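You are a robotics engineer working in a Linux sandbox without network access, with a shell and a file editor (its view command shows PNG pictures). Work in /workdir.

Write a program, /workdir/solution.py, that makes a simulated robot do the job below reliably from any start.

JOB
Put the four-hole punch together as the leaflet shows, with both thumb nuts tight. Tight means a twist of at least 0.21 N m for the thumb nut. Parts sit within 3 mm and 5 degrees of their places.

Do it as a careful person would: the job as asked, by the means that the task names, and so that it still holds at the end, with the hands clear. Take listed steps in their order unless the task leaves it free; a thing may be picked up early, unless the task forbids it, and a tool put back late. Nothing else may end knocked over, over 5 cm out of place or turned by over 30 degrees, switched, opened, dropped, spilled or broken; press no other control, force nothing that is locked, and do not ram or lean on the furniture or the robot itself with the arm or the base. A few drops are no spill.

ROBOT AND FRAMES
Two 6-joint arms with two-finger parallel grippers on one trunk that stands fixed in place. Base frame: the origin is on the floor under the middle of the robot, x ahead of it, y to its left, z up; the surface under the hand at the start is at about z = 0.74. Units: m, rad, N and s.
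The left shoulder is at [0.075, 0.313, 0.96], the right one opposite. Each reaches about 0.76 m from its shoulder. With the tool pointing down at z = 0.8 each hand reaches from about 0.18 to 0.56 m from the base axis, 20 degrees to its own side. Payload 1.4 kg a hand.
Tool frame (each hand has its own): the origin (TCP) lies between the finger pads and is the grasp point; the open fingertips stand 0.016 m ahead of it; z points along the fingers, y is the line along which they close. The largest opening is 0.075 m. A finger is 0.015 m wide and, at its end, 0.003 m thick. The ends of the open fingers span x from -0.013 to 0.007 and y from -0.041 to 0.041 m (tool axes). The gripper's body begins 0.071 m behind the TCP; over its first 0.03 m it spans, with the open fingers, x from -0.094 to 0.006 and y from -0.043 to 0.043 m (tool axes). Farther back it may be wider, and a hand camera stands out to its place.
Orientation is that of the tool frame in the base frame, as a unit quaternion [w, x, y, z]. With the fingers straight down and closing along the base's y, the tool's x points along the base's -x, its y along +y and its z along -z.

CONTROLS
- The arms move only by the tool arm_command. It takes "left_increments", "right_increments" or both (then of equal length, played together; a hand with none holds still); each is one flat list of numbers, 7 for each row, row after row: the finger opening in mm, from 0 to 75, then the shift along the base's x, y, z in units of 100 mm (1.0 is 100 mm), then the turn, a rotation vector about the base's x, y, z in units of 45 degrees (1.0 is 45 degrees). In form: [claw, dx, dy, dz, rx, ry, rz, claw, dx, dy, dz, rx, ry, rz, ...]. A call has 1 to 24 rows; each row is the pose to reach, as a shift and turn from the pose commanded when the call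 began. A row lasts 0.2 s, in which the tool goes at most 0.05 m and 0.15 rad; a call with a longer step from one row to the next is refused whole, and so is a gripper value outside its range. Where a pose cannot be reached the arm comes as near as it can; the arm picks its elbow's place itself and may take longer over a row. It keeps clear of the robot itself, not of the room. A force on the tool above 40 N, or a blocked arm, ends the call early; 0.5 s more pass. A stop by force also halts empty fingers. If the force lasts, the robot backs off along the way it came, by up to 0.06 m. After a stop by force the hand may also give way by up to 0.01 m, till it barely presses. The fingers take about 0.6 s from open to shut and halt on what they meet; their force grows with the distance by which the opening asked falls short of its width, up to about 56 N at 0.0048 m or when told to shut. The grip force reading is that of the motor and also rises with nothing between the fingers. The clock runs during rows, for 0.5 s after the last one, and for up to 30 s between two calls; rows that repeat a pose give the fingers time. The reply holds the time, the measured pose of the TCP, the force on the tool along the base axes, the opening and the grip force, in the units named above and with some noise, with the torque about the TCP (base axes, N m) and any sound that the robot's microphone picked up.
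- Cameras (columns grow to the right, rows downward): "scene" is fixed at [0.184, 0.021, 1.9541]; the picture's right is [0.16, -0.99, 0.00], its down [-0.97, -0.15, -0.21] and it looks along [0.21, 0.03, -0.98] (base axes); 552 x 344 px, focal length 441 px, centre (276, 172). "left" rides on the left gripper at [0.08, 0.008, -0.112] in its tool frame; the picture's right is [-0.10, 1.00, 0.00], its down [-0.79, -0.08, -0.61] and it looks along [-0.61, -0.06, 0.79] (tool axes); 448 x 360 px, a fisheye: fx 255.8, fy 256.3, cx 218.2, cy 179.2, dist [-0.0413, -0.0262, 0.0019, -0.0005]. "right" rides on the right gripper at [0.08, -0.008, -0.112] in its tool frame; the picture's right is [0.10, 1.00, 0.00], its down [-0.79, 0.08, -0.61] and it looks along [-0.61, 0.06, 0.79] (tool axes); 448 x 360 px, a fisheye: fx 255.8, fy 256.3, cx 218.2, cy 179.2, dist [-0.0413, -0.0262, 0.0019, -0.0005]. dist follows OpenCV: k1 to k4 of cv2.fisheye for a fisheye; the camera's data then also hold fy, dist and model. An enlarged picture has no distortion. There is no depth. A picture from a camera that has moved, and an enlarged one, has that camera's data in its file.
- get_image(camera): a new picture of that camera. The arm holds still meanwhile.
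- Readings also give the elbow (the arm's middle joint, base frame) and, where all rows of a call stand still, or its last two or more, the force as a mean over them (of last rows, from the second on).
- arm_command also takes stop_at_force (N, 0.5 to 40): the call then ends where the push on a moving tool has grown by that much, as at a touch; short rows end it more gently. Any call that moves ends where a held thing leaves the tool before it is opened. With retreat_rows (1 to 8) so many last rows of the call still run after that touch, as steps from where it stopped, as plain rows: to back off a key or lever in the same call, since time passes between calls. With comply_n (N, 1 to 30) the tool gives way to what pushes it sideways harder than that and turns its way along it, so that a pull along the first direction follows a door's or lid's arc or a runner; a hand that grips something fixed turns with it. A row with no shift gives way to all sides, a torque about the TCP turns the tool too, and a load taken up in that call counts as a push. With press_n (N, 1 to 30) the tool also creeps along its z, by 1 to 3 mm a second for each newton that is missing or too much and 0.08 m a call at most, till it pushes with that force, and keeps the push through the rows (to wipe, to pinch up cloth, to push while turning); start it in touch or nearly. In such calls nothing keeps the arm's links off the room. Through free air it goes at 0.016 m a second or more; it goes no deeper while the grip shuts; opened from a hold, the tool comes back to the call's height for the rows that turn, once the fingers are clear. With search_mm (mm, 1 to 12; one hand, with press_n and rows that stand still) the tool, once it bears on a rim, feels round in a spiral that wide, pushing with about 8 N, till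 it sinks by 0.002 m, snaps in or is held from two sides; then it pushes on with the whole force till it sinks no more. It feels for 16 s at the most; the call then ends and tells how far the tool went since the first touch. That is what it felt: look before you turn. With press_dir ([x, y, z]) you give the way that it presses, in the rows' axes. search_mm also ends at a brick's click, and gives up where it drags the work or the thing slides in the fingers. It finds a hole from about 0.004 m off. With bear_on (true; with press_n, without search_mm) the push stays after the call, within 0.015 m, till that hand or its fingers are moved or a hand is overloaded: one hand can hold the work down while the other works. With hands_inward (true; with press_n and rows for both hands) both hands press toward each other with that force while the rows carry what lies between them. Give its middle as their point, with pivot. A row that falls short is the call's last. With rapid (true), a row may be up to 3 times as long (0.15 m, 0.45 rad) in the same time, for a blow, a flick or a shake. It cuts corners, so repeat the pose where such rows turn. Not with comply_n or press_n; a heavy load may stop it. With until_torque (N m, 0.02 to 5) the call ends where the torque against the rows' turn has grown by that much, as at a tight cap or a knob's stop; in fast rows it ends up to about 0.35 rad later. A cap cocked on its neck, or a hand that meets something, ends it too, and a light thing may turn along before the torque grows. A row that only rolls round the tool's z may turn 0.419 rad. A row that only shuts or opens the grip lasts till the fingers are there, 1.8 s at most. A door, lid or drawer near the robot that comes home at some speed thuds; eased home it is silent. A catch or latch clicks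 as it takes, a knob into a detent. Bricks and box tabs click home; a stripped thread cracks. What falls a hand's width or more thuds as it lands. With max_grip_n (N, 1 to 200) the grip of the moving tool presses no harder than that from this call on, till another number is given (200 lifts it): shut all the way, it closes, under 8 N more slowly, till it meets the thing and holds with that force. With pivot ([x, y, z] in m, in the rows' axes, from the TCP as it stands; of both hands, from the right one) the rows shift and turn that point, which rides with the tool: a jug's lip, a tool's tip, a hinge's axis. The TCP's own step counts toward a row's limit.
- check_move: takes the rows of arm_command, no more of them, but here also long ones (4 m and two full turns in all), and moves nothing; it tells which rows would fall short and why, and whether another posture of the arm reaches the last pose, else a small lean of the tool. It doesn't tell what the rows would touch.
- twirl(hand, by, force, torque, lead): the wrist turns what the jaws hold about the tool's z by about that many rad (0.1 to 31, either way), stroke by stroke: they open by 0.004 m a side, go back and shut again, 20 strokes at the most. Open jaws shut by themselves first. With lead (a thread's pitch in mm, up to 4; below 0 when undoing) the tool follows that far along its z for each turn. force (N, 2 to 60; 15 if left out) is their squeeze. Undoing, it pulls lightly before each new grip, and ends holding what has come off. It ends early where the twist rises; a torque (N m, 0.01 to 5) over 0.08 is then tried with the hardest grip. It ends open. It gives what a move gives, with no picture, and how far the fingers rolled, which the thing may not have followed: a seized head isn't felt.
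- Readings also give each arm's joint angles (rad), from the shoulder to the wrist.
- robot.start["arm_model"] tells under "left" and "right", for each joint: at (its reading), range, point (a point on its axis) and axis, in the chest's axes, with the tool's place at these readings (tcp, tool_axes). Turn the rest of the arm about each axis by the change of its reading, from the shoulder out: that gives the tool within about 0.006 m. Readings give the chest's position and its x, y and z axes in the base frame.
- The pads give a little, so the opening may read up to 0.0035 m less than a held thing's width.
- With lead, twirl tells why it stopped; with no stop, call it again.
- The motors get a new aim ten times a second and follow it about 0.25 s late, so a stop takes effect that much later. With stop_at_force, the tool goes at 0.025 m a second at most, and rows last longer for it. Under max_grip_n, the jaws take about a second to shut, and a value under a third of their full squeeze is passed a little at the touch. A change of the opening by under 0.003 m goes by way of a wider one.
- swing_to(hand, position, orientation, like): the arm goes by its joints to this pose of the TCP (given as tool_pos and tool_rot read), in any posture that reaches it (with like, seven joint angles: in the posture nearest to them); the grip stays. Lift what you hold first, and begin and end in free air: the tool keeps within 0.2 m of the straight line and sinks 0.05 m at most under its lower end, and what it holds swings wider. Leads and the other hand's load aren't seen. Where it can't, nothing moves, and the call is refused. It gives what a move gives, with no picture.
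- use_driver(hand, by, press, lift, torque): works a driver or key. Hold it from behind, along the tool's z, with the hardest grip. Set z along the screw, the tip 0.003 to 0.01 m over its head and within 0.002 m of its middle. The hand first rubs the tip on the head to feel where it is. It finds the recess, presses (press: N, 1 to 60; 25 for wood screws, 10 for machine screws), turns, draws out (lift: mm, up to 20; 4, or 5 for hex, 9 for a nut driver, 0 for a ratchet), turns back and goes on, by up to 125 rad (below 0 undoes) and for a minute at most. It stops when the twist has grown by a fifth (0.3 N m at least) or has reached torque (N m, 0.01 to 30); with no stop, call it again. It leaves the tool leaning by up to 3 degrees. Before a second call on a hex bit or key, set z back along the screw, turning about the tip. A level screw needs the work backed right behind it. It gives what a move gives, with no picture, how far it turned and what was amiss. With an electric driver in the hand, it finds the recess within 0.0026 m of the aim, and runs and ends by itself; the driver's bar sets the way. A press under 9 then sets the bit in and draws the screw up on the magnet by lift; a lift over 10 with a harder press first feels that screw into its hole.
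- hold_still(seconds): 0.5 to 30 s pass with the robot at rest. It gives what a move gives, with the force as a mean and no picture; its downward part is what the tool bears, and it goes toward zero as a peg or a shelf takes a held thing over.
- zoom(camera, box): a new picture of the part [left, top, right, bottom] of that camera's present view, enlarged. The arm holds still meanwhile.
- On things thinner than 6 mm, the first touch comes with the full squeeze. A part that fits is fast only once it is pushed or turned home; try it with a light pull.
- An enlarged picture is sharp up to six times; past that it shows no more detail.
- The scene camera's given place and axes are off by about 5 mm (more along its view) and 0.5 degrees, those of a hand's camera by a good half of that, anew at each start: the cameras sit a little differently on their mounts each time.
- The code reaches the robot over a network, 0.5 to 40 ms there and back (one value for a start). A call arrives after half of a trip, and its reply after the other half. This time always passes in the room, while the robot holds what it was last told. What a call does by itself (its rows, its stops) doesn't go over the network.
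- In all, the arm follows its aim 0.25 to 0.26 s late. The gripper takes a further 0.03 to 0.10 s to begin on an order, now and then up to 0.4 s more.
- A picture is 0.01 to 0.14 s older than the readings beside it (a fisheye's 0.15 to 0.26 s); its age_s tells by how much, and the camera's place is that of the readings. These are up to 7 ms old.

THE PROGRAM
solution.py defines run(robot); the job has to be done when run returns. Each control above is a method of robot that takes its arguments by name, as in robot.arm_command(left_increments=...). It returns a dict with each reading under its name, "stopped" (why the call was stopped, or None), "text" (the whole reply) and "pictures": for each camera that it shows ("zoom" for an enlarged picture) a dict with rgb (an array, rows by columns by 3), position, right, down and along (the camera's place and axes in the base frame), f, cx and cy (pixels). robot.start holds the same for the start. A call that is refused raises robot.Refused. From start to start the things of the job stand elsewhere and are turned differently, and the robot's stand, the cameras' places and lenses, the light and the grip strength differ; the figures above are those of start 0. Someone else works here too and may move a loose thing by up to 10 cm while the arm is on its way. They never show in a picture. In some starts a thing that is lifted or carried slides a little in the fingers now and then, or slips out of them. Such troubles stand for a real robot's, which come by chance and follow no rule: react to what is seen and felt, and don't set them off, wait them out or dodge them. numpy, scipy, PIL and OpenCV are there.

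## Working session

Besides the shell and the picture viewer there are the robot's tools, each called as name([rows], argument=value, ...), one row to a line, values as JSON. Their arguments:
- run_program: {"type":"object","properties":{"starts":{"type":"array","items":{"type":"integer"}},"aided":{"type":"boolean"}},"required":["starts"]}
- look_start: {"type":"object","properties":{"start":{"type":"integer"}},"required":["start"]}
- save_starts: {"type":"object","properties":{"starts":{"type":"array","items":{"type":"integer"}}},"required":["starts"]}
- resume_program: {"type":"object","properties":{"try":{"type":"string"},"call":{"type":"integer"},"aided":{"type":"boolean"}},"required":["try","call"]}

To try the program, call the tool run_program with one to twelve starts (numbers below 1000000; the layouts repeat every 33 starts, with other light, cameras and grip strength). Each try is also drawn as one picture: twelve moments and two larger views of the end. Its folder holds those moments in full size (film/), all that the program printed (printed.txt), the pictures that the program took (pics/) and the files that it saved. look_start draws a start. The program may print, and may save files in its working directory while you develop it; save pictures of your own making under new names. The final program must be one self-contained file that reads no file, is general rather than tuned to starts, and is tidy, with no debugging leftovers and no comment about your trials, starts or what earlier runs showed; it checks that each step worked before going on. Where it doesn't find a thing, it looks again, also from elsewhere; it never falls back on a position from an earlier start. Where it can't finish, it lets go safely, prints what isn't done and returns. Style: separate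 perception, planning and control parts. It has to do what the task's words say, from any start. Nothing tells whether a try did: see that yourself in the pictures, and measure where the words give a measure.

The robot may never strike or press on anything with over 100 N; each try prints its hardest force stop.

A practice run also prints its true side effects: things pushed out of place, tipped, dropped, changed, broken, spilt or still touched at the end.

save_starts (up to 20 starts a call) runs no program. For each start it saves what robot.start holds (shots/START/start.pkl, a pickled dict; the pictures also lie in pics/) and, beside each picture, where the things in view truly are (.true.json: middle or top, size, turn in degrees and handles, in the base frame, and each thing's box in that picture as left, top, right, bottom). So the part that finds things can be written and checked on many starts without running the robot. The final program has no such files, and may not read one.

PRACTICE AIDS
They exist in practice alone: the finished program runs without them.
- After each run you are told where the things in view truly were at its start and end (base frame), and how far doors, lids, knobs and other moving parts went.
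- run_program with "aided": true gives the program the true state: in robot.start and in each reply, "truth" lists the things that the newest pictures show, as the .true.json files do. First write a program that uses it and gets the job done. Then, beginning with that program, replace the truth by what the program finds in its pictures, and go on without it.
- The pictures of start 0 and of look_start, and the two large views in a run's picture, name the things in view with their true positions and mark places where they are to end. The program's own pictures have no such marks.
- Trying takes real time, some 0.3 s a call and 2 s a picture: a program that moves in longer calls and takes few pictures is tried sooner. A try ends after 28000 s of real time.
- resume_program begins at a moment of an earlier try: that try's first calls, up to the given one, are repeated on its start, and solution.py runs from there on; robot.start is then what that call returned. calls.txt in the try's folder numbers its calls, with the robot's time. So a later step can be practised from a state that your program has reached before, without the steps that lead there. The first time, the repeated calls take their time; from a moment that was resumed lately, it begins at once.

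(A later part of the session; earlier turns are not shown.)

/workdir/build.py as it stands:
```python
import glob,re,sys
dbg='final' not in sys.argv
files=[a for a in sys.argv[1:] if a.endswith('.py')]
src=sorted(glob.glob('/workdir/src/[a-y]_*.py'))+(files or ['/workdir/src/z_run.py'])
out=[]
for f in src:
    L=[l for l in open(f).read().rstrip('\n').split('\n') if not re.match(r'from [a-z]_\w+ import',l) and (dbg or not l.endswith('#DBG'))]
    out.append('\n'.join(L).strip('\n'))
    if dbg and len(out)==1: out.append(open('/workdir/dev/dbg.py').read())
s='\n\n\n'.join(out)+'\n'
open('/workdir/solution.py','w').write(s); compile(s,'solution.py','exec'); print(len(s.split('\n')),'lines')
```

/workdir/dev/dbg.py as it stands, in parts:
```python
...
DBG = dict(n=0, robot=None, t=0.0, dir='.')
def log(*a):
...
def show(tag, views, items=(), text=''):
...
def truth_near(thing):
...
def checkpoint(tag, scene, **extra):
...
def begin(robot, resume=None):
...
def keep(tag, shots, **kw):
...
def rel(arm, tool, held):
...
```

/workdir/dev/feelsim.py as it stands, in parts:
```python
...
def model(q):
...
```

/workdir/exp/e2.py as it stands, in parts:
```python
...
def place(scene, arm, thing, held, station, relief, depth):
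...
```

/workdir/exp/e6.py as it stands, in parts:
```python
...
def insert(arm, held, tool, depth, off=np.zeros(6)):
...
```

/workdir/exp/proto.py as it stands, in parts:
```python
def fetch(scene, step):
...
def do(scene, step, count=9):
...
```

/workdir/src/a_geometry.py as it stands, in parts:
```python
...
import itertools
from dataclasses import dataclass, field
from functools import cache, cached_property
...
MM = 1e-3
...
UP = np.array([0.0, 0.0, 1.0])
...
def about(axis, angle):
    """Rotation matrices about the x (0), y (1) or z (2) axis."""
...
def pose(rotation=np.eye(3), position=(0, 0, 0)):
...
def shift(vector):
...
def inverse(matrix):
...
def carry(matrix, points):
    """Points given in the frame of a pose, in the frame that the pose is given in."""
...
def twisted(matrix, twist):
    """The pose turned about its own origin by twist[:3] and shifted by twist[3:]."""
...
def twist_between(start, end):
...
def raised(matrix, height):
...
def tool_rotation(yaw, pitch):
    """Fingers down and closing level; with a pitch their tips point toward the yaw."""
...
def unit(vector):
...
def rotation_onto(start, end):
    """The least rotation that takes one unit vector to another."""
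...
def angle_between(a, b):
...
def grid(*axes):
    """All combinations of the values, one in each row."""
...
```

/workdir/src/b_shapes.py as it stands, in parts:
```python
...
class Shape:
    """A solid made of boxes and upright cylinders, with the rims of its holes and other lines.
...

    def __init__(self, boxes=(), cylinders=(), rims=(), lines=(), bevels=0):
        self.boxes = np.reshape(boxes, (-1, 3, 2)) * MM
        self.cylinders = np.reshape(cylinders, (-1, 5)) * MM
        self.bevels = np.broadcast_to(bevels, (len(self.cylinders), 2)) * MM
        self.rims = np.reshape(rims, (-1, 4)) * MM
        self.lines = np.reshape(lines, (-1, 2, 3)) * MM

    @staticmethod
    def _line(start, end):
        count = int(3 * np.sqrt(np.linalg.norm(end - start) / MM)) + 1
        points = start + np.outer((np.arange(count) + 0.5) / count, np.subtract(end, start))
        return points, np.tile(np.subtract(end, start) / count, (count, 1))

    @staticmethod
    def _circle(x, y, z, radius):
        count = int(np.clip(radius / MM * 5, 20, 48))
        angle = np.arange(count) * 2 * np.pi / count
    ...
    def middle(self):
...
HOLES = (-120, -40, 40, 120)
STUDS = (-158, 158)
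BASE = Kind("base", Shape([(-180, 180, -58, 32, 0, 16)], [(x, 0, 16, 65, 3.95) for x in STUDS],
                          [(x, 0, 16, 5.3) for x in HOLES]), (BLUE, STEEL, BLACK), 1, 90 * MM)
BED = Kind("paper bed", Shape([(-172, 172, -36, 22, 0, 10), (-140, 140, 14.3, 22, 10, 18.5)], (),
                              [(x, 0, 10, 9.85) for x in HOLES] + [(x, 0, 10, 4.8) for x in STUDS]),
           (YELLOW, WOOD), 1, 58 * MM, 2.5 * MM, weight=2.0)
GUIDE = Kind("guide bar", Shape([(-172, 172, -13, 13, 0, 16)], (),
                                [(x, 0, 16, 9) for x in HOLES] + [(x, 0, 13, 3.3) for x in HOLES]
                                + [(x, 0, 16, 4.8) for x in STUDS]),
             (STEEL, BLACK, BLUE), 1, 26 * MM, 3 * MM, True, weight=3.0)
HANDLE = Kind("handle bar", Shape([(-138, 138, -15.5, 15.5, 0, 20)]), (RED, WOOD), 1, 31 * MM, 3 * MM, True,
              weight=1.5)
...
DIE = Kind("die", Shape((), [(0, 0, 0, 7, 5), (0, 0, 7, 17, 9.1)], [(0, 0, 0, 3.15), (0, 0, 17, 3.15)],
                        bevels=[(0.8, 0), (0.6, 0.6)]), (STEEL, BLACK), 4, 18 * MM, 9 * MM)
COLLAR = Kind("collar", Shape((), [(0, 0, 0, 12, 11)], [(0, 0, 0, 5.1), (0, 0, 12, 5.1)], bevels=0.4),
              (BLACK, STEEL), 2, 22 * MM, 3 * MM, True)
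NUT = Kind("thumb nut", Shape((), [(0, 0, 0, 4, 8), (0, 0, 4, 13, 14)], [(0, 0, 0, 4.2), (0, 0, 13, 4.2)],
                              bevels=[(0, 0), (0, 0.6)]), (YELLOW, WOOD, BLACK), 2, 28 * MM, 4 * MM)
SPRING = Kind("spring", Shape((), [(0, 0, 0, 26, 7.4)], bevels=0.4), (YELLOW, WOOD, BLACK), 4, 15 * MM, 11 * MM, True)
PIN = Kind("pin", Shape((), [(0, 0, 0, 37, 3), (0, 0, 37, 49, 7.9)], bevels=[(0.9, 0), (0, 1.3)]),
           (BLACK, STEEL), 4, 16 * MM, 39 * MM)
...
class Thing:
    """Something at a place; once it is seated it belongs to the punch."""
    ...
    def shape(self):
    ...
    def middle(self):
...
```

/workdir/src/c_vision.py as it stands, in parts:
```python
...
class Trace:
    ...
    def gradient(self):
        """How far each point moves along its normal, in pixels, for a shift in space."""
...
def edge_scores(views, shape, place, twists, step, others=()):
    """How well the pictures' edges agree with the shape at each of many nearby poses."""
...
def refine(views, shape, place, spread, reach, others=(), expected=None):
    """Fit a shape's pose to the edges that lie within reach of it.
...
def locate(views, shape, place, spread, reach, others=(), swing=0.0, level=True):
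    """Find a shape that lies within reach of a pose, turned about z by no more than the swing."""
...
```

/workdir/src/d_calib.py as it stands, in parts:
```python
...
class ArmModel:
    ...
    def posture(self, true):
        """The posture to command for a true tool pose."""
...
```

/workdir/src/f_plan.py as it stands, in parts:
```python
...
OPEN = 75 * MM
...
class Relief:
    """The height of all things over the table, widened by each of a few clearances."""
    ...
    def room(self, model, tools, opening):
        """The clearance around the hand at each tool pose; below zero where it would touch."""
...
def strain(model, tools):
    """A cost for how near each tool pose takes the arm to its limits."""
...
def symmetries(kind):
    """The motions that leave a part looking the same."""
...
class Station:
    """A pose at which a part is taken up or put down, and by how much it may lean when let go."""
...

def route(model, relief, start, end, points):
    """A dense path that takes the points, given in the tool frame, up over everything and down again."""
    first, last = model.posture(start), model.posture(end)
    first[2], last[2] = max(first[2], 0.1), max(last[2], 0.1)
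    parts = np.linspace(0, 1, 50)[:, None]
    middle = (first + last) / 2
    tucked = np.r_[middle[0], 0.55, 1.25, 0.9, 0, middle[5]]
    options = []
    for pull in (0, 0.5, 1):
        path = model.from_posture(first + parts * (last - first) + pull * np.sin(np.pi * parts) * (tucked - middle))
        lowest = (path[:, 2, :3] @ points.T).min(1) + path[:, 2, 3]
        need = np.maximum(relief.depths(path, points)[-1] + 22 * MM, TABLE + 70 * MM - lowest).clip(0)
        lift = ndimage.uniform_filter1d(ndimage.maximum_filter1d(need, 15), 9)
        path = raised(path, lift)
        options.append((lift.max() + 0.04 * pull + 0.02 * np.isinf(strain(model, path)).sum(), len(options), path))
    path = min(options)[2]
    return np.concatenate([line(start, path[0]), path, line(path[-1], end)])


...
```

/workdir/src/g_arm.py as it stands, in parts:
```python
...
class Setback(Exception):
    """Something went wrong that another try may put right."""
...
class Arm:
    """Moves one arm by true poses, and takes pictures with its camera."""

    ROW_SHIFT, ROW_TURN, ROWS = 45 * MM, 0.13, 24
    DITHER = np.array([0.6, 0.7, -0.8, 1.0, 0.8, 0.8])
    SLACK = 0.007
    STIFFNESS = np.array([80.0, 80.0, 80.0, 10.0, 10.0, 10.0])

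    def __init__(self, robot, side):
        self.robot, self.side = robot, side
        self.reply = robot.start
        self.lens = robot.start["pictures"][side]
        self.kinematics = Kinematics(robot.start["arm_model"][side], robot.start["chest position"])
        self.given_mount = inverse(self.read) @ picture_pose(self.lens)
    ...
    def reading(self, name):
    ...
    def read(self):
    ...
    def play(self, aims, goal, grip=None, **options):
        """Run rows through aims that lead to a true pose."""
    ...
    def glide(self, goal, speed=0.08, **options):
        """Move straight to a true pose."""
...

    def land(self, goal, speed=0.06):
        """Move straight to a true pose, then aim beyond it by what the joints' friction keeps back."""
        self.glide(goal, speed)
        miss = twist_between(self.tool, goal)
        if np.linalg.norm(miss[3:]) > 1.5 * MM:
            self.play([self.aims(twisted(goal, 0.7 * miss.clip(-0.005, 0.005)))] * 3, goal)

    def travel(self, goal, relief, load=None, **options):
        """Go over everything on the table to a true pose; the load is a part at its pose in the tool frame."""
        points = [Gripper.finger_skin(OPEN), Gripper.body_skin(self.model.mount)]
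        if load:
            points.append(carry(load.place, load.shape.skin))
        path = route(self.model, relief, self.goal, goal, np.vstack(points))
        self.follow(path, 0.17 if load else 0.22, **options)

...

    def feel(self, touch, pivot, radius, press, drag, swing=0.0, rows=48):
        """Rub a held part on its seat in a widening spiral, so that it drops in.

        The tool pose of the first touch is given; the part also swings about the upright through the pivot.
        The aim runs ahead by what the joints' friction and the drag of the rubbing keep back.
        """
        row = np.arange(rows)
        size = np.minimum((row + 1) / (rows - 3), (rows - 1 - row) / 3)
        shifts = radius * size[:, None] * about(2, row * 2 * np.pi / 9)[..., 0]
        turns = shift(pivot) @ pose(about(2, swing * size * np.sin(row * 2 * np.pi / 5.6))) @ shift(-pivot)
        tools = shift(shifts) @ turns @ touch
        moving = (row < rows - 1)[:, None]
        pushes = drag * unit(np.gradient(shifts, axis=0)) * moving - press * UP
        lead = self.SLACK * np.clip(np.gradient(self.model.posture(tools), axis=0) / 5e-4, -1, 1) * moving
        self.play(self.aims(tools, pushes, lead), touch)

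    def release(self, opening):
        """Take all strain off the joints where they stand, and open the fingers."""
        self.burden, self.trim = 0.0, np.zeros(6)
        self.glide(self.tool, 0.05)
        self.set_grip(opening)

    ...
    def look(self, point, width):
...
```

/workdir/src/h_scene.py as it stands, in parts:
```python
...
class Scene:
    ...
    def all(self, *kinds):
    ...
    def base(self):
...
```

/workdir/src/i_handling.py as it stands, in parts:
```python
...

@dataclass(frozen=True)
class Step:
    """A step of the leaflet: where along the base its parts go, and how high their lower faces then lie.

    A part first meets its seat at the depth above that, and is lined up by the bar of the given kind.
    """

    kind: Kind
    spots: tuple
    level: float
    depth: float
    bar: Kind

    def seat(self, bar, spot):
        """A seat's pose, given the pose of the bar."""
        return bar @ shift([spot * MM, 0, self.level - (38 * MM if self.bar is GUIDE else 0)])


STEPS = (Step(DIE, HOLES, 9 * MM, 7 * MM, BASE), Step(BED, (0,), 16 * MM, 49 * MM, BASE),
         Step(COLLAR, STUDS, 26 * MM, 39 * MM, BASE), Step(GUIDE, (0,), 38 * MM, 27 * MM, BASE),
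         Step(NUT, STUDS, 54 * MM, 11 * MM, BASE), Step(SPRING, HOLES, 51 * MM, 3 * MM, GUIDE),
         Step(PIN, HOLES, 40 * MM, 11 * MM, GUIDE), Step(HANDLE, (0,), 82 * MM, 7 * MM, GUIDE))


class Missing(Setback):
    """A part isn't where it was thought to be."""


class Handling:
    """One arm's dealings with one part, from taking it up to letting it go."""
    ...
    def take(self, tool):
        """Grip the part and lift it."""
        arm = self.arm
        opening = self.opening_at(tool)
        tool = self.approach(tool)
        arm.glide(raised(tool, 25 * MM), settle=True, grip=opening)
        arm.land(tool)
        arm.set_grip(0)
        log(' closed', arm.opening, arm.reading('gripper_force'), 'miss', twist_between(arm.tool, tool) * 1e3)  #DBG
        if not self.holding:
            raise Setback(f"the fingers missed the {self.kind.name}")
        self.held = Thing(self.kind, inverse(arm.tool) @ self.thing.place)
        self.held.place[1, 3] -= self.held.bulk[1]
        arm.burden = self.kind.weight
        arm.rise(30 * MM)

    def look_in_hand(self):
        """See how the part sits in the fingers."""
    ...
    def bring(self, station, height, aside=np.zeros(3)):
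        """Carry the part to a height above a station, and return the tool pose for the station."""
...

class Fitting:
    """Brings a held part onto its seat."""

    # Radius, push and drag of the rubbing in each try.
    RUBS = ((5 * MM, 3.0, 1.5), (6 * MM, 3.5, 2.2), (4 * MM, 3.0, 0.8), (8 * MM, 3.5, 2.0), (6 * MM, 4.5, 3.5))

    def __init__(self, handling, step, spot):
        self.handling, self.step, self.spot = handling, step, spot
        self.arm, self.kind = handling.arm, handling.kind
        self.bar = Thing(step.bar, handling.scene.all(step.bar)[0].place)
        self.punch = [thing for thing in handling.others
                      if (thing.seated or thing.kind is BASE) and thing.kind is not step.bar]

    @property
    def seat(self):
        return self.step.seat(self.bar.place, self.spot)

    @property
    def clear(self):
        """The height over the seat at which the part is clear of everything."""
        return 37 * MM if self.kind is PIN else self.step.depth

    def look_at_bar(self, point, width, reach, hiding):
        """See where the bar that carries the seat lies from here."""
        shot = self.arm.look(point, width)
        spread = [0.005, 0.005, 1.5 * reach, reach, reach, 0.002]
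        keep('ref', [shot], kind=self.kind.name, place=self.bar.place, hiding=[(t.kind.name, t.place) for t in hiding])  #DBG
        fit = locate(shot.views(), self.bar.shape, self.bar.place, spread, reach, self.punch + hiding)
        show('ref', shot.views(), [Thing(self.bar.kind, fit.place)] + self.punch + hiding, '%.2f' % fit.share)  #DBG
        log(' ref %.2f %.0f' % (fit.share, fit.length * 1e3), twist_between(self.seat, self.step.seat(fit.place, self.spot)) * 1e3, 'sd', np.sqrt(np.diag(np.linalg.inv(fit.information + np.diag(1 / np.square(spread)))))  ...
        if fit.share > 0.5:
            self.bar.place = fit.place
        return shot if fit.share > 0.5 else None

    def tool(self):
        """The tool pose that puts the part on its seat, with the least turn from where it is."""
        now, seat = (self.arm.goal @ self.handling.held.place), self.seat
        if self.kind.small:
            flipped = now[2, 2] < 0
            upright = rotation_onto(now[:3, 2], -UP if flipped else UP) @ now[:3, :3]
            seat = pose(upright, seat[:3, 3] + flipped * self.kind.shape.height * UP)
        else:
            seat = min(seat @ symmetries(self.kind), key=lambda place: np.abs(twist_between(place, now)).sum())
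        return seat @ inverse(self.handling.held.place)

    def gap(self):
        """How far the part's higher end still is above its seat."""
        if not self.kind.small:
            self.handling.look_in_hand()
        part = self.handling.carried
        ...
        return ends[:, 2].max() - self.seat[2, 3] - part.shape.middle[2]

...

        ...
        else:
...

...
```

```bash
cd /workdir && ls -l --time-style=full-iso runs/026_start7/dbg/*.jpg runs/026_start7/*.* | awk '{print $7,$9}' | sort | cut -c1-8,19- | sed 's#runs/026_start7/##' | tr '\n' ';'; tail -5 runs/026_start7/calls.txt; python3 dev/sheet.py /tmp/s.png 4 0.62 runs/026_start7/dbg/00{02,03,04,05,06,07,08,09,14,15,17,18}*.jpg
```

```text
00:00:00 calls.txt;00:00:00 film.png;21:43:55 solution.py;21:43:55 printed.txt;21:48:37 dbg/0001_pre.jpg;21:49:13 dbg/0002_ref.jpg;21:49:19 dbg/0003_held.jpg;21:49:21 dbg/0004_ref.jpg;21:49:39 dbg/0005_held.jpg;21:50:19 dbg/0006_held.jpg;21:50:29 dbg/0007_held.jpg;21:50:39 dbg/0008_ref.jpg;21:50:39 dbg/0009_done.jpg;21:50:48 dbg/0010_pre.jpg;21:51:11 dbg/0011_held.jpg;21:51:12 dbg/0012_ref.jpg;21:52:22 dbg/0013_ref.jpg;21:52:22 dbg/0014_done.jpg;21:52:38 dbg/0015_pre.jpg;21:53:09 dbg/0016_held.jpg;21:53:10 dbg/0017_ref.jpg;21:53:10 log.txt;257 345.4 s arm_command
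258 350.8 s arm_command
259 351.7 s arm_command
260 351.8 s zoom
261 351.9 s zoomTraceback (most recent call last):
  File "/workdir/dev/sheet.py", line 15, in <module>
    sheet(sys.argv[4:],out,cols,scale)
    ~~~~~^^^^^^^^^^^^^^^^^^^^^^^^^^^^^
  File "/workdir/dev/sheet.py", line 4, in sheet
    ims=[Image.open(f).convert('RGB') for f in fs]
         ~~~~~~~~~~^^^
    fp = builtins.open(filename, "rb")
FileNotFoundError: [Errno 2] No such file or directory: 'runs/026_start7/dbg/0018*.jpg'
```

View /tmp/s.png

```text
The path /tmp/s.png does not exist. Please provide a valid path.
```

```bash
cd /workdir && for r in 019_start7 020_start7 021_start0 021_start2 021_start16 021_start18 022_start7 023_start7 024_start7 025_start7; do echo $r $(stat -c '%y' runs/$r/solution.py | cut -c12-19) first $(ls -tr runs/$r/dbg/* 2>/dev/null | head -1 | xargs stat -c '%y' | cut -c12-19) last $(stat -c '%y' runs/$r/log.txt | cut -c12-19) ctime-film $(stat -c '%z' runs/$r/film.png | cut -c12-19) $(tail -1 runs/$r/calls.txt); done; stat -c '%z' runs/026_start7/film.png runs/026_start7/calls.txt runs/026_start7/film/* | cut -c12-19 | tr '\n' ' '; nproc; ps aux --sort=-%cpu | head -5 | cut -c1-150;  python3 dev/sheet.py /tmp/s.png 4 0.62 runs/026_start7/dbg/00{02,03,04,05,06,07,08,09,12,14,16,17}*.jpg
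```

```text
019_start7 20:40:43 first 20:42:49 last 20:42:49 ctime-film 20:42:57 108 66.8 s swing_to
020_start7 20:43:55 first 20:44:51 last 20:44:59 ctime-film 20:45:15 119 86.8 s zoom
021_start0 20:51:40 first 20:55:40 last 20:55:40 ctime-film 20:57:20 164 175.9 s arm_command
021_start2 20:51:36 first 20:54:40 last 20:54:40 ctime-film 20:56:29 169 188.8 s arm_command
021_start16 20:51:35 first 20:54:47 last 20:54:47 ctime-film 20:56:37 169 191.8 s arm_command
021_start18 20:51:40 first 20:55:04 last 20:55:04 ctime-film 20:56:44 169 181.0 s arm_command
022_start7 21:04:48 first 21:04:56 last 21:06:42 ctime-film 21:06:57 159 170.1 s zoom
023_start7 21:08:27 first 21:09:18 last 21:09:18 ctime-film 21:09:29 162 137.2 s hold_still
024_start7 21:12:55 first 21:13:05 last 21:16:34 ctime-film 21:16:58 181 272.9 s arm_command
025_start7 21:21:53 first 21:22:02 last 21:26:50 ctime-film 21:27:16 262 365.4 s arm_command
21:54:03 21:54:03 21:54:03 21:54:03 21:54:03 21:54:03 21:54:03 21:54:03 21:54:03 21:54:03 21:54:03 21:54:03 21:54:03 21:54:03 2
USER       PID %CPU %MEM    VSZ   RSS TTY      STAT START   TIME COMMAND
agent     5851  4.0  0.0   5928  3156 ?        S    21:57   0:00 bash /dev/fd/3
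root         1  0.3  0.2  62820 11700 ?        S<Ll 18:04   0:42 /process_api --firecracker-init --addr 0.0.0.0:2024 --max-ws-buffer-size 32768 --bloc
root        41  0.0  0.0      0     0 ?        SN   18:04   0:05 [khugepaged]
```

View /tmp/s.png

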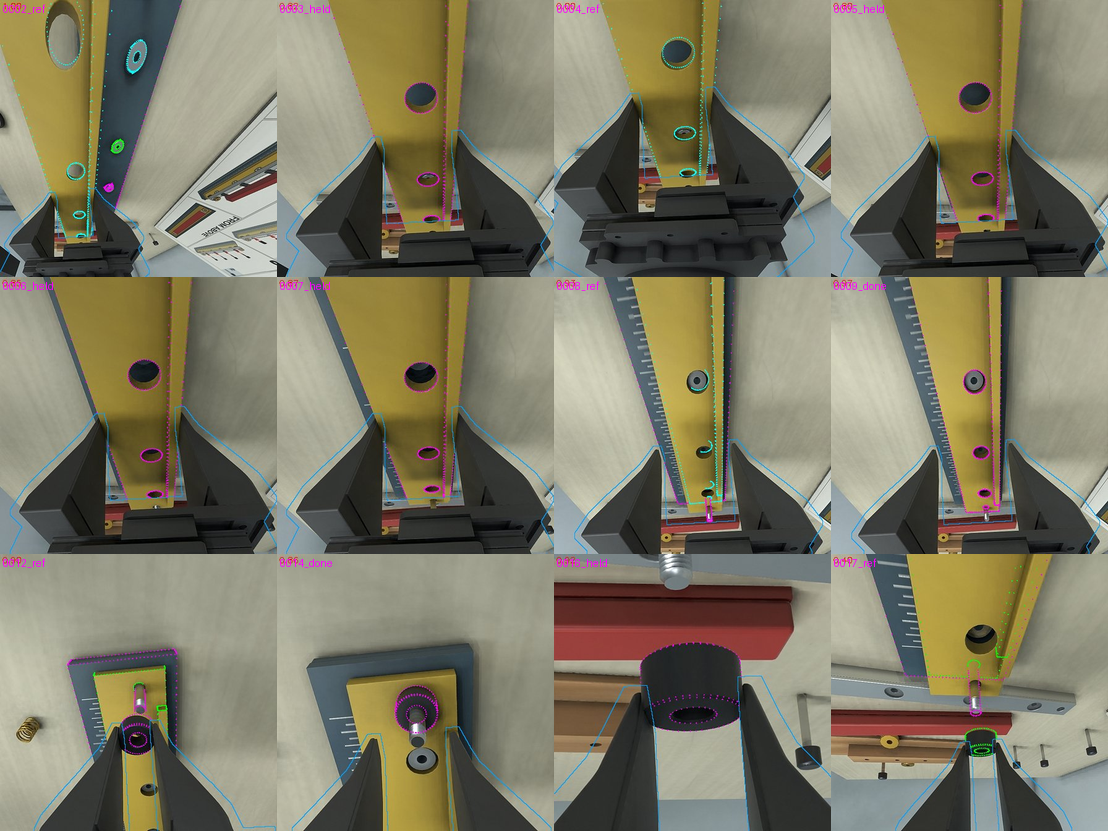

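```bash
cd /workdir && cat > dev/ed.py <<'E'
def sub(f,a,b):
    f='/workdir/src/'+f; s=open(f).read(); assert s.count(a)==1,(f,s.count(a),a); open(f,'w').write(s.replace(a,b))
def between(f,a,b,new):
    f='/workdir/src/'+f; s=open(f).read(); i=s.index(a); j=s.index(b,i) if b else len(s); open(f,'w').write(s[:i]+new+s[j:])
E
python3 - <<'E'
import sys; sys.path.insert(0,'/workdir/dev')
from ed import *
sub('b_shapes.py','''    @staticmethod
    def _line(start, end):''','''    def with_copies(self, other, offsets):
        """This solid together with copies of a round one at some offsets."""
        cylinders = [other.cylinders + [x, y, z, z, 0] for x, y, z in offsets]
        rims = [other.rims + [x, y, z, 0] for x, y, z in offsets]
        return Shape(self.boxes / MM, np.vstack([self.cylinders] + cylinders) / MM, np.vstack([self.rims] + rims) / MM,
                     self.lines / MM, np.vstack([self.bevels] + [other.bevels] * len(offsets)) / MM)

    @staticmethod
    def _line(start, end):''')
sub('g_arm.py','SLACK = 0.007','SLACK = np.array([0.0055, 0.0065, 0.0065, 0.008, 0.008, 0.006])')
between('g_arm.py','    def land(self','    def travel(self','''    def trace(self, tools, pushes=np.zeros(3), **options):
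        """Go through true poses, one in each row, aiming ahead by what the joints' friction keeps back."""
        postures = self.model.posture(np.concatenate([self.goal[None], tools]))
        lead = self.SLACK * np.clip(np.gradient(postures, axis=0)[1:] / 5e-4, -1, 1)
        aims = self.aims(tools, pushes, lead)
        self.play(np.concatenate([aims, aims[-1:]]), tools[-1], **options)

    def land(self, goal, speed=0.04, press=0.0):
        """Move straight and closely to a true pose nearby, ending with a push."""
        twist = twist_between(self.goal, goal)
        rows = 2 + int(max(np.linalg.norm(twist[3:]) / (0.2 * speed), np.linalg.norm(twist[:3]) / 0.05))
        parts = np.arange(1, rows + 1)[:, None] / rows
        self.trace(twisted(self.goal, parts * twist), -press * parts ** 3 * UP)

''')
between('g_arm.py','    def feel(self','    def release(self','''    def feel(self, touch, pivot, radius, press, drag, swing=0.0, rows=47):
        """Rub a held part on its seat in a widening spiral, so that it drops in.

        The tool pose of the first touch is given; the part also swings about the upright through the pivot.
        The push leans ahead by the drag that the rubbing is expected to meet.
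        """
        row = np.arange(rows)
        size = np.clip(np.minimum((row + 1) / (rows - 4), (rows - 2 - row) / 3), 0, 1)
        shifts = radius * size[:, None] * about(2, row * 2 * np.pi / 9)[..., 0]
        turns = shift(pivot) @ pose(about(2, swing * size * np.sin(row * 2 * np.pi / 5.6))) @ shift(-pivot)
        drags = drag * unit(np.gradient(shifts, axis=0)) * (size > 0)[:, None]
        self.trace(shift(shifts) @ turns @ touch, drags - press * UP)

    def wiggle(self, goal, press=0.0):
        """Move slowly to a true pose in small level circles, so that a sliding part doesn't bind."""
        twist = twist_between(self.goal, goal)
        rows = 4 + int(np.linalg.norm(twist[3:]) / (1.3 * MM))
        row = np.arange(1, rows + 1)
        circles = 1.0 * MM * about(2, row * np.pi / 2.5)[..., 0] * (row < rows - 1)[:, None]
        self.trace(shift(circles) @ twisted(self.goal, row[:, None] / rows * twist), -press * UP)

''')
sub('f_plan.py','def route(','''def pressing(model, relief, point):
    """The best tool pose for touching a point from above with the tips of the shut fingers."""
    rotations = tool_rotation(*grid(np.radians(np.arange(0, 360, 15)), np.radians([0, 15, 30, 45])).T)
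    tools = pose(rotations, point) @ shift([0, 0, -16 * MM])
    costs = strain(model, tools) + (angle_between(tools[:, :3, 2], -UP) / 0.3) ** 2
    costs[relief.room(model, raised(tools, 8 * MM), 0) < 4 * MM] = np.inf
    return tools[costs.argmin()] if np.isfinite(costs.min()) else None


def route(''')
between('i_handling.py','@dataclass(frozen=True)','class Missing','''@dataclass(frozen=True)
class Step:
    """A step of the leaflet: where along the base its parts go, and how high their lower faces then lie.

    A part first meets its seat at the depth above that, and is lined up by the bar of the given kind.
    """

    kind: Kind
    spots: tuple
    level: float
    depth: float
    bar: Kind

    def seat(self, bar, spot):
        """A seat's pose, given the pose of the bar."""
        return bar @ shift([spot * MM, 0, self.level - (38 * MM if self.bar is GUIDE else 0)])


STEPS = (Step(DIE, HOLES, 9 * MM, 7 * MM, BASE), Step(BED, (0,), 16 * MM, 49 * MM, BASE),
         Step(COLLAR, STUDS, 26 * MM, 39 * MM, BASE), Step(GUIDE, (0,), 38 * MM, 27 * MM, BASE),
         Step(NUT, STUDS, 54 * MM, 11 * MM, BASE), Step(SPRING, HOLES, 51 * MM, 3 * MM, GUIDE),
         Step(PIN, HOLES, 40 * MM, 11 * MM, GUIDE), Step(HANDLE, (0,), 82 * MM, 7 * MM, GUIDE))


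''')
sub('i_handling.py','''        arm.land(tool)
''','''        arm.land(tool, 0.05)
''')
between('i_handling.py','class Fitting',None,'''class Fitting:
    """Brings a held part onto its seat."""

    # Radius, push and drag of the rubbing in each try.
    RUBS = ((5 * MM, 3.0, 1.5), (6 * MM, 3.5, 2.2), (4 * MM, 3.0, 0.8), (8 * MM, 3.5, 2.0), (6 * MM, 4.5, 3.5))

    def __init__(self, handling, step, spot):
        self.handling, self.step, self.spot = handling, step, spot
        self.arm, self.kind = handling.arm, handling.kind
        bar = handling.scene.all(step.bar)[0]
        snug = DIE if step.bar is BASE else PIN
        marks = [thing for thing in handling.others if thing.seated and thing.kind is snug]
        offsets = [carry(inverse(bar.place), mark.place[:3, 3]) for mark in marks]
        self.bar = Thing(replace(bar.kind, shape=bar.shape.with_copies(snug.shape, offsets)), bar.place)
        self.punch = [thing for thing in handling.others
                      if (thing.seated or thing.kind is BASE) and thing not in marks + [bar]]

    @property
    def seat(self):
        return self.step.seat(self.bar.place, self.spot)

    @property
    def clear(self):
        """The height over the seat at which the part is clear of everything."""
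        return 37 * MM if self.kind is PIN else self.step.depth

    def look_at_bar(self, point, width, reach, hiding):
        """See where the bar that carries the seat lies from here."""
        shot = self.arm.look(point, width)
        spread = [0.005, 0.005, 1.5 * reach, reach, reach, 0.002]
        keep('ref', [shot], kind=self.kind.name, place=self.bar.place, hiding=[(t.kind.name, t.place) for t in hiding])  #DBG
        fit = locate(shot.views(), self.bar.shape, self.bar.place, spread, reach, self.punch + hiding)
        show('ref', shot.views(), [Thing(self.bar.kind, fit.place)] + self.punch + hiding, '%.2f' % fit.share)  #DBG
        log(' ref %.2f %.0f' % (fit.share, fit.length * 1e3), twist_between(self.seat, self.step.seat(fit.place, self.spot)) * 1e3, 'sd', np.sqrt(np.diag(np.linalg.inv(fit.information + np.diag(1 / np.square(spread))))) * 1e3)  #DBG
        if fit.share > 0.5:
            self.bar.place = fit.place
        return shot if fit.share > 0.5 else None

    def seated_pose(self, now):
        """The part's pose on its seat that takes the least turn from a present one."""
        if not self.kind.small:
            return min(self.seat @ symmetries(self.kind), key=lambda place: np.abs(twist_between(place, now)).sum())
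        flipped = now[2, 2] < 0
        upright = rotation_onto(now[:3, 2], -UP if flipped else UP) @ now[:3, :3]
        return pose(upright, self.seat[:3, 3] + flipped * self.kind.shape.height * UP)

    def tool(self):
        """The tool pose that puts the part on its seat."""
        held = self.handling.held.place
        return self.seated_pose(self.arm.goal @ held) @ inverse(held)

    def heights(self, part):
        """How far the part's two ends are above its seat."""
        ends = carry(part.place, part.shape.middle + np.outer(STUDS, [not self.kind.small, 0, 0]) * MM)
        return ends[:, 2] - self.seat[2, 3] - part.shape.middle[2]

    def gaps(self):
        """How far the held part's ends still are above its seat; a bar may have swung in the fingers."""
        if not self.kind.small:
            self.handling.look_in_hand()
        log('  gap', self.heights(self.handling.carried) * 1e3, rel(self.arm, self.tool(), self.handling.held), self.arm.reading('wrist_force'))  #DBG
        return self.heights(self.handling.carried)

    def arrive(self):
        """Bring the part over its seat; a bar, which would hide it, stops beside it first."""
        handling, seat = self.handling, self.seat
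        aside = np.zeros(3) if self.kind.small else -0.11 * handling.scene.base.place[:3, 1]
        handling.bring(Station(seat, final=True), self.clear + 20 * MM, aside)
        if not self.kind.small:
            if not self.look_at_bar(seat[:3, 3] + 0.1 * aside, 0.3, 8 * MM, [handling.carried]):
                raise Setback("the punch isn't seen")
            self.arm.glide(raised(self.tool(), self.clear + 15 * MM), 0.12)

    def line_up(self):
        self.handling.look_in_hand()
        point, carried = self.seat[:3, 3] + self.step.depth * UP, self.handling.carried
        if self.kind.small:
            if not self.look_at_bar(point, 0.16, 7 * MM, [carried]):
                raise Setback("the punch isn't seen")
        elif self.kind is not BED:
            self.look_at_bar(point, 0.3, 1.5 * MM, [carried])

    def below(self, height):
        """The tool pose straight under or over the present one that has the part so high over its seat."""
        tool, held = self.tool(), self.handling.held
        drift = self.handling.carried.middle - carry(tool @ held.place, held.shape.middle)
        return shift(np.r_[drift[:2], height]) @ tool

    def find_way_in(self):
        """Lower the part, and rub it about until it drops into its seat."""
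        arm, depth = self.arm, self.step.depth
        entered = max(depth - 4 * MM, depth / 2)
        for radius, press, drag in self.RUBS:
            self.line_up()
            touch = raised(self.tool(), depth)
            if self.kind is PIN:
                arm.glide(raised(touch, self.clear - depth + 6 * MM))
            arm.glide(raised(touch, 6 * MM), settle=True)
            log('  settled', rel(arm, self.tool(), self.handling.held))  #DBG
            arm.land(raised(touch, -6 * MM), 0.02, 1.0)
            if self.gaps().max() < entered:
                return
            arm.feel(touch, self.handling.carried.middle, radius, press, drag, 0 if self.kind.small else 0.03)
            arm.land(self.below(depth - 6 * MM), 0.02, 1.0)
            if self.gaps().max() < entered:
                return
            arm.glide(self.below(self.clear + 20 * MM))
        raise Setback(f"the {self.kind.name} doesn't go into its seat")

    def push_home(self):
        """Take the part the rest of its way; a bar only for as long as it stays level."""
        if self.kind.small:
            self.arm.land(self.below(-2 * MM), 0.04, 2.0)
            self.gaps()  #DBG
            return
        gaps = self.heights(self.handling.carried)
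        for _ in range(4):
            if gaps.min() < 2 * MM or np.ptp(gaps) > 14 * MM:
                break
            self.arm.wiggle(self.below(max(gaps.mean() - 18 * MM, -2 * MM)), 0.5)
            gaps = self.gaps()

    def look_at_part(self):
        """The part as it lies after it was let go; None if it isn't seen near its seat."""
        part = Thing(self.kind, self.handling.thing.place)
        shot = self.look_at_bar(part.middle, 0.13 if self.kind.small else 0.35, 2.5 * MM, [part])
        if not shot:
            return None
        views, others, seat = shot.views(), self.punch + [self.bar], self.seated_pose(part.place)
        if self.kind.small:
            fit = locate(views, part.shape, seat, [0.03] * 3 + [0.003, 0.003, 0.0005], 4 * MM, others)
        else:
            ends = grid(*[np.arange(0, self.step.depth + 4 * MM, 2.5 * MM)] * 2)
            twists = np.c_[np.outer(-np.diff(ends) / np.ptp(STUDS) / MM, seat[:3, 1]), np.outer(ends.mean(1), UP)]
            scores = edge_scores(views, part.shape, seat, twists, 2 * MM, others)
            fit = max((refine(views, part.shape, twisted(seat, twist), [0.03] * 3 + [0.002, 0.002, 0.003], 2 * MM, others)
                       for twist in twists[np.argsort(-scores)[:3]]), key=lambda fit: fit.share)
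        show('done', views, [Thing(self.kind, fit.place)], '%.2f' % fit.share)  #DBG
        log(' done %.2f' % fit.share, twist_between(seat, fit.place) * 1e3, self.heights(Thing(self.kind, fit.place)) * 1e3, truth_near(Thing(self.kind, fit.place)))  #DBG
        return Thing(self.kind, fit.place) if fit.share > 0.5 else None

    def push_down(self, part):
        """Push the higher end of a bar that sticks on the studs down with the shut fingers."""
        arm, lookout = self.arm, self.arm.goal
        spot = [80 * MM * (-1, 1)[self.heights(part).argmax()], 0, part.shape.boxes[0, 2, 1]]
        relief = Relief(self.handling.others + [part])
        tool = pressing(arm.model, relief, carry(part.place, spot))
        if tool is not None:
            arm.travel(raised(tool, 15 * MM), relief, grip=0)
            arm.land(raised(tool, -self.heights(part).max() - 5 * MM), 0.03, 3.0)
            log('  pushed', twist_between(tool, arm.tool) * 1e3, arm.reading('wrist_force'))  #DBG
            arm.glide(raised(tool, 25 * MM))
            arm.glide(lookout, grip=OPEN)

    def check(self):
        """Whether the part lies on its seat; a bar that sticks on the way is helped down."""
        part = self.look_at_part()
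        for _ in range(3 if self.kind in (BED, GUIDE) else 0):
            if part and self.heights(part).max() > 2.5 * MM:
                self.push_down(part)
                part = self.look_at_part()
        return part
''')
sub('a_geometry.py','import dataclass, field','import dataclass, replace')
E
grep -n "field(" src/*.py; cat exp/proto.py > exp/e7.py; cat >> exp/e7.py <<'E'
def run(robot):
    robot, scene = begin(robot, ('025_start7', 'die'))
    try:
        for step in STEPS[1:4]: do(scene, step)
    except Setback as e: log('FAILED', e); checkpoint('failed', scene)
E
python3 build.py exp/e7.py
```

```text
2286 lines
```

```bash
cd /workdir && cat >> exp/proto.py <<'E'
def save_hold(tag, scene, H, F):
    checkpoint(tag, scene, side=H.arm.side, index=scene.things.index(H.thing), held=H.held.place, bar=F.bar.place, spot=F.spot, step=STEPS.index(F.step))
def load_hold(scene):
    e = DBG['extra']; H = Handling(scene, [a for a in scene.arms if a.side == e['side']][0], scene.things[e['index']]); H.held = Thing(H.kind, e['held'])
    F = Fitting(H, STEPS[e['step']], e['spot']); F.bar.place = e['bar']; return H, F
E
cat exp/proto.py > exp/e7.py; cat >> exp/e7.py <<'E'
def run(robot):
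    robot, scene = begin(robot, ('025_start7', 'die'))
    try:
        for step in STEPS[1:4]: do(scene, step)
        H, F, m = fetch(scene, STEPS[4]); F.line_up(); arm = H.arm
        touch = raised(F.tool(), 0.011); arm.glide(raised(touch, 0.006), settle=True); F.gaps(); arm.land(raised(touch, -0.006), 0.02, 1.0); F.gaps()
        save_hold('nut_on', scene, H, F); H.look_in_hand()
    except Setback as e: log('FAILED', e); checkpoint('failed', scene)
E
python3 build.py exp/e7.py
```

```text
2294 lines
```

resume_program(try="025_start7", call=195, aided=true)

```text
start 7: the simulator could not run this start; take another
```

```bash
cd /workdir; cat runs/027_start7/log.txt | cut -c1-170
```

```text
cat: runs/027_start7/log.txt: No such file or directory
```

```bash
cd /workdir && ls runs | tail -3; ls -la runs/$(ls runs | tail -1) | head; cat runs/$(ls runs | tail -1)/printed.txt | tail; free -m
```

```text
024_start7
025_start7
026_start7
total 1612
drwxr-xr-x  5 agent agent    4096 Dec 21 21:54 .
drwxr-xr-x 54 agent agent    4096 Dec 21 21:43 ..
-rw-r--r--  1 agent agent    5295 Jan  1  1970 calls.txt
drwxr-xr-x  2 agent agent    4096 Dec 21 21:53 dbg
drwxr-xr-x  2 agent agent    4096 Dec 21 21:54 film
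-rw-r--r--  1 agent agent 1506664 Jan  1  1970 film.png
-rw-r--r--  1 agent agent    3545 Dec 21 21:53 log.txt
drwxr-xr-x  2 agent agent    4096 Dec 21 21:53 pics
-rw-r--r--  1 agent agent       0 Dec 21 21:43 printed.txt
               total        used        free      shared  buff/cache   available
Mem:            3987         268        3807          13          69        3718
Swap:              0           0           0
```

resume_program(try="025_start7", call=195, aided=true)

```text
start 7: the program ran to its end; ended at 245 s after 8 calls; force stops 0; side effects: none; picture: runs/028_start7/film.png
truly, at the start (base frame, m): punch base middle [0.486, 0.045, 0.773], turned -83.0 degrees; punch die middle [0.595, 0.223, 0.748], turned -70.0 degrees; return spring middle [0.511, 0.542, 0.753], turned 135.0 degrees; punch pin middle [0.762, -0.244, 0.764], turned 107.0 degrees; punch die middle [0.616, 0.051, 0.748], turned -55.0 degrees; return spring middle [0.369, 0.151, 0.753], turned 57.0 degrees; punch pin middle [0.717, -0.323, 0.764], turned -98.0 degrees; punch die middle [0.651, 0.466, 0.748], turned 56.0 degrees; return spring middle [0.388, 0.381, 0.759], turned -149.0 degrees; punch pin middle [0.66, -0.336, 0.764], turned -76.0 degrees; punch die middle [0.401, 0.552, 0.748], turned 179.0 degrees; return spring middle [0.503, 0.347, 0.753], turned -125.0 degrees; punch pin middle [0.399, -0.399, 0.77], turned 74.0 degrees; spacer collar middle [0.306, 0.378, 0.746], turned 159.0 degrees; spacer collar middle [0.305, 0.115, 0.746], turned -9.0 degrees; paper bed middle [0.485, 0.287, 0.749], turned 1.0 degrees
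truly, at the end (base frame, m): punch base middle [0.486, 0.045, 0.773], turned -83.0 degrees; punch die middle [0.494, 0.087, 0.759], turned -81.0 degrees; return spring middle [0.511, 0.542, 0.753], turned 135.0 degrees; punch pin middle [0.762, -0.244, 0.764], turned 107.0 degrees; punch die middle [0.484, 0.166, 0.759], turned -23.0 degrees; return spring middle [0.369, 0.151, 0.753], turned 57.0 degrees; punch pin middle [0.717, -0.323, 0.764], turned -98.0 degrees; punch die middle [0.516, -0.078, 0.766], turned 7.0 degrees; return spring middle [0.388, 0.381, 0.759], turned -149.0 degrees; punch pin middle [0.66, -0.336, 0.764], turned -76.0 degrees; punch die middle [0.505, 0.007, 0.759], turned 108.0 degrees; return spring middle [0.503, 0.347, 0.753], turned -125.0 degrees; punch pin middle [0.399, -0.399, 0.77], turned 74.0 degrees; spacer collar middle [0.306, 0.378, 0.746], turned 159.0 degrees; spacer collar middle [0.305, 0.115, 0.746], turned -9.0 degrees; paper bed middle [0.485, 0.286, 0.749], turned 1.0 degrees
```

```bash
cd /workdir; r=$(ls runs | tail -1); echo $r; cat runs/$r/log.txt | cut -c1-170
```

```text
028_start7
    0    2  195 PICK paper bed left cost 1.3 pitch 8 final True
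  235    2  199  bar 1.00 1484 [ 9.2 -0.2  1.7  1.1 -0.  -1.2]
  235    2  199  bar 0.96 1427 [ 9.2  2.1 -0.5  0.3 -0.7 -0.9]
  235    2  199  delta [18.4  1.9  1.2  1.3 -0.8 -2.1] truth [485. 287. 749.] tilt 0 yaw 1.0 err [ 1.4 -5.4 -2. ]
  243    2  202  closed 0.0577 58.8 miss [1.3 0.7 3.1 1.7 0.5 1. ]
  245    2  203   reply arm_command ['stopped in row 6 (left hand): the held thing left the tool; the commanded pose is now the measured one']
  245    2  203 SETBACK the left arm was stopped: stopped in row 6 (left hand): the held thing left the tool; the commanded pose is now the measured one
  245    2  203 FAILED the left arm was stopped: stopped in row 6 (left hand): the held thing left the tool; the commanded pose is now the measured one
  245    2  203 CHECKPOINT failed call 203
```

```bash
cd /workdir && stat -c '%y %z %n' runs/028_start7/solution.py runs/028_start7/dbg/*.jpg runs/028_start7/log.txt runs/028_start7/film.png | awk '{print substr($2,1,8),substr($5,1,8),$7}'; tail -10 runs/028_start7/calls.txt; ls runs/028_start7/film; cat runs/028_start7/printed.txt
```

```text
22:09:27 22:09:27 runs/028_start7/solution.py
22:14:20 22:14:20 runs/028_start7/dbg/0001_pre.jpg
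22:14:32 22:14:32 runs/028_start7/log.txt
00:00:00 22:14:46 runs/028_start7/film.png
194 229.8 s arm_command
195 229.8 s zoom
196 233.3 s arm_command
197 233.4 s zoom
198 235.1 s arm_command
199 235.1 s zoom
200 239.9 s arm_command
201 241.4 s arm_command
202 242.9 s arm_command
203 245.0 s arm_command
00_0s.png
01_16s.png
02_32s.png
03_48s.png
04_65s.png
05_84s.png
06_98s.png
07_116s.png
08_141s.png
09_173s.png
10_207s.png
11_245s.png
```

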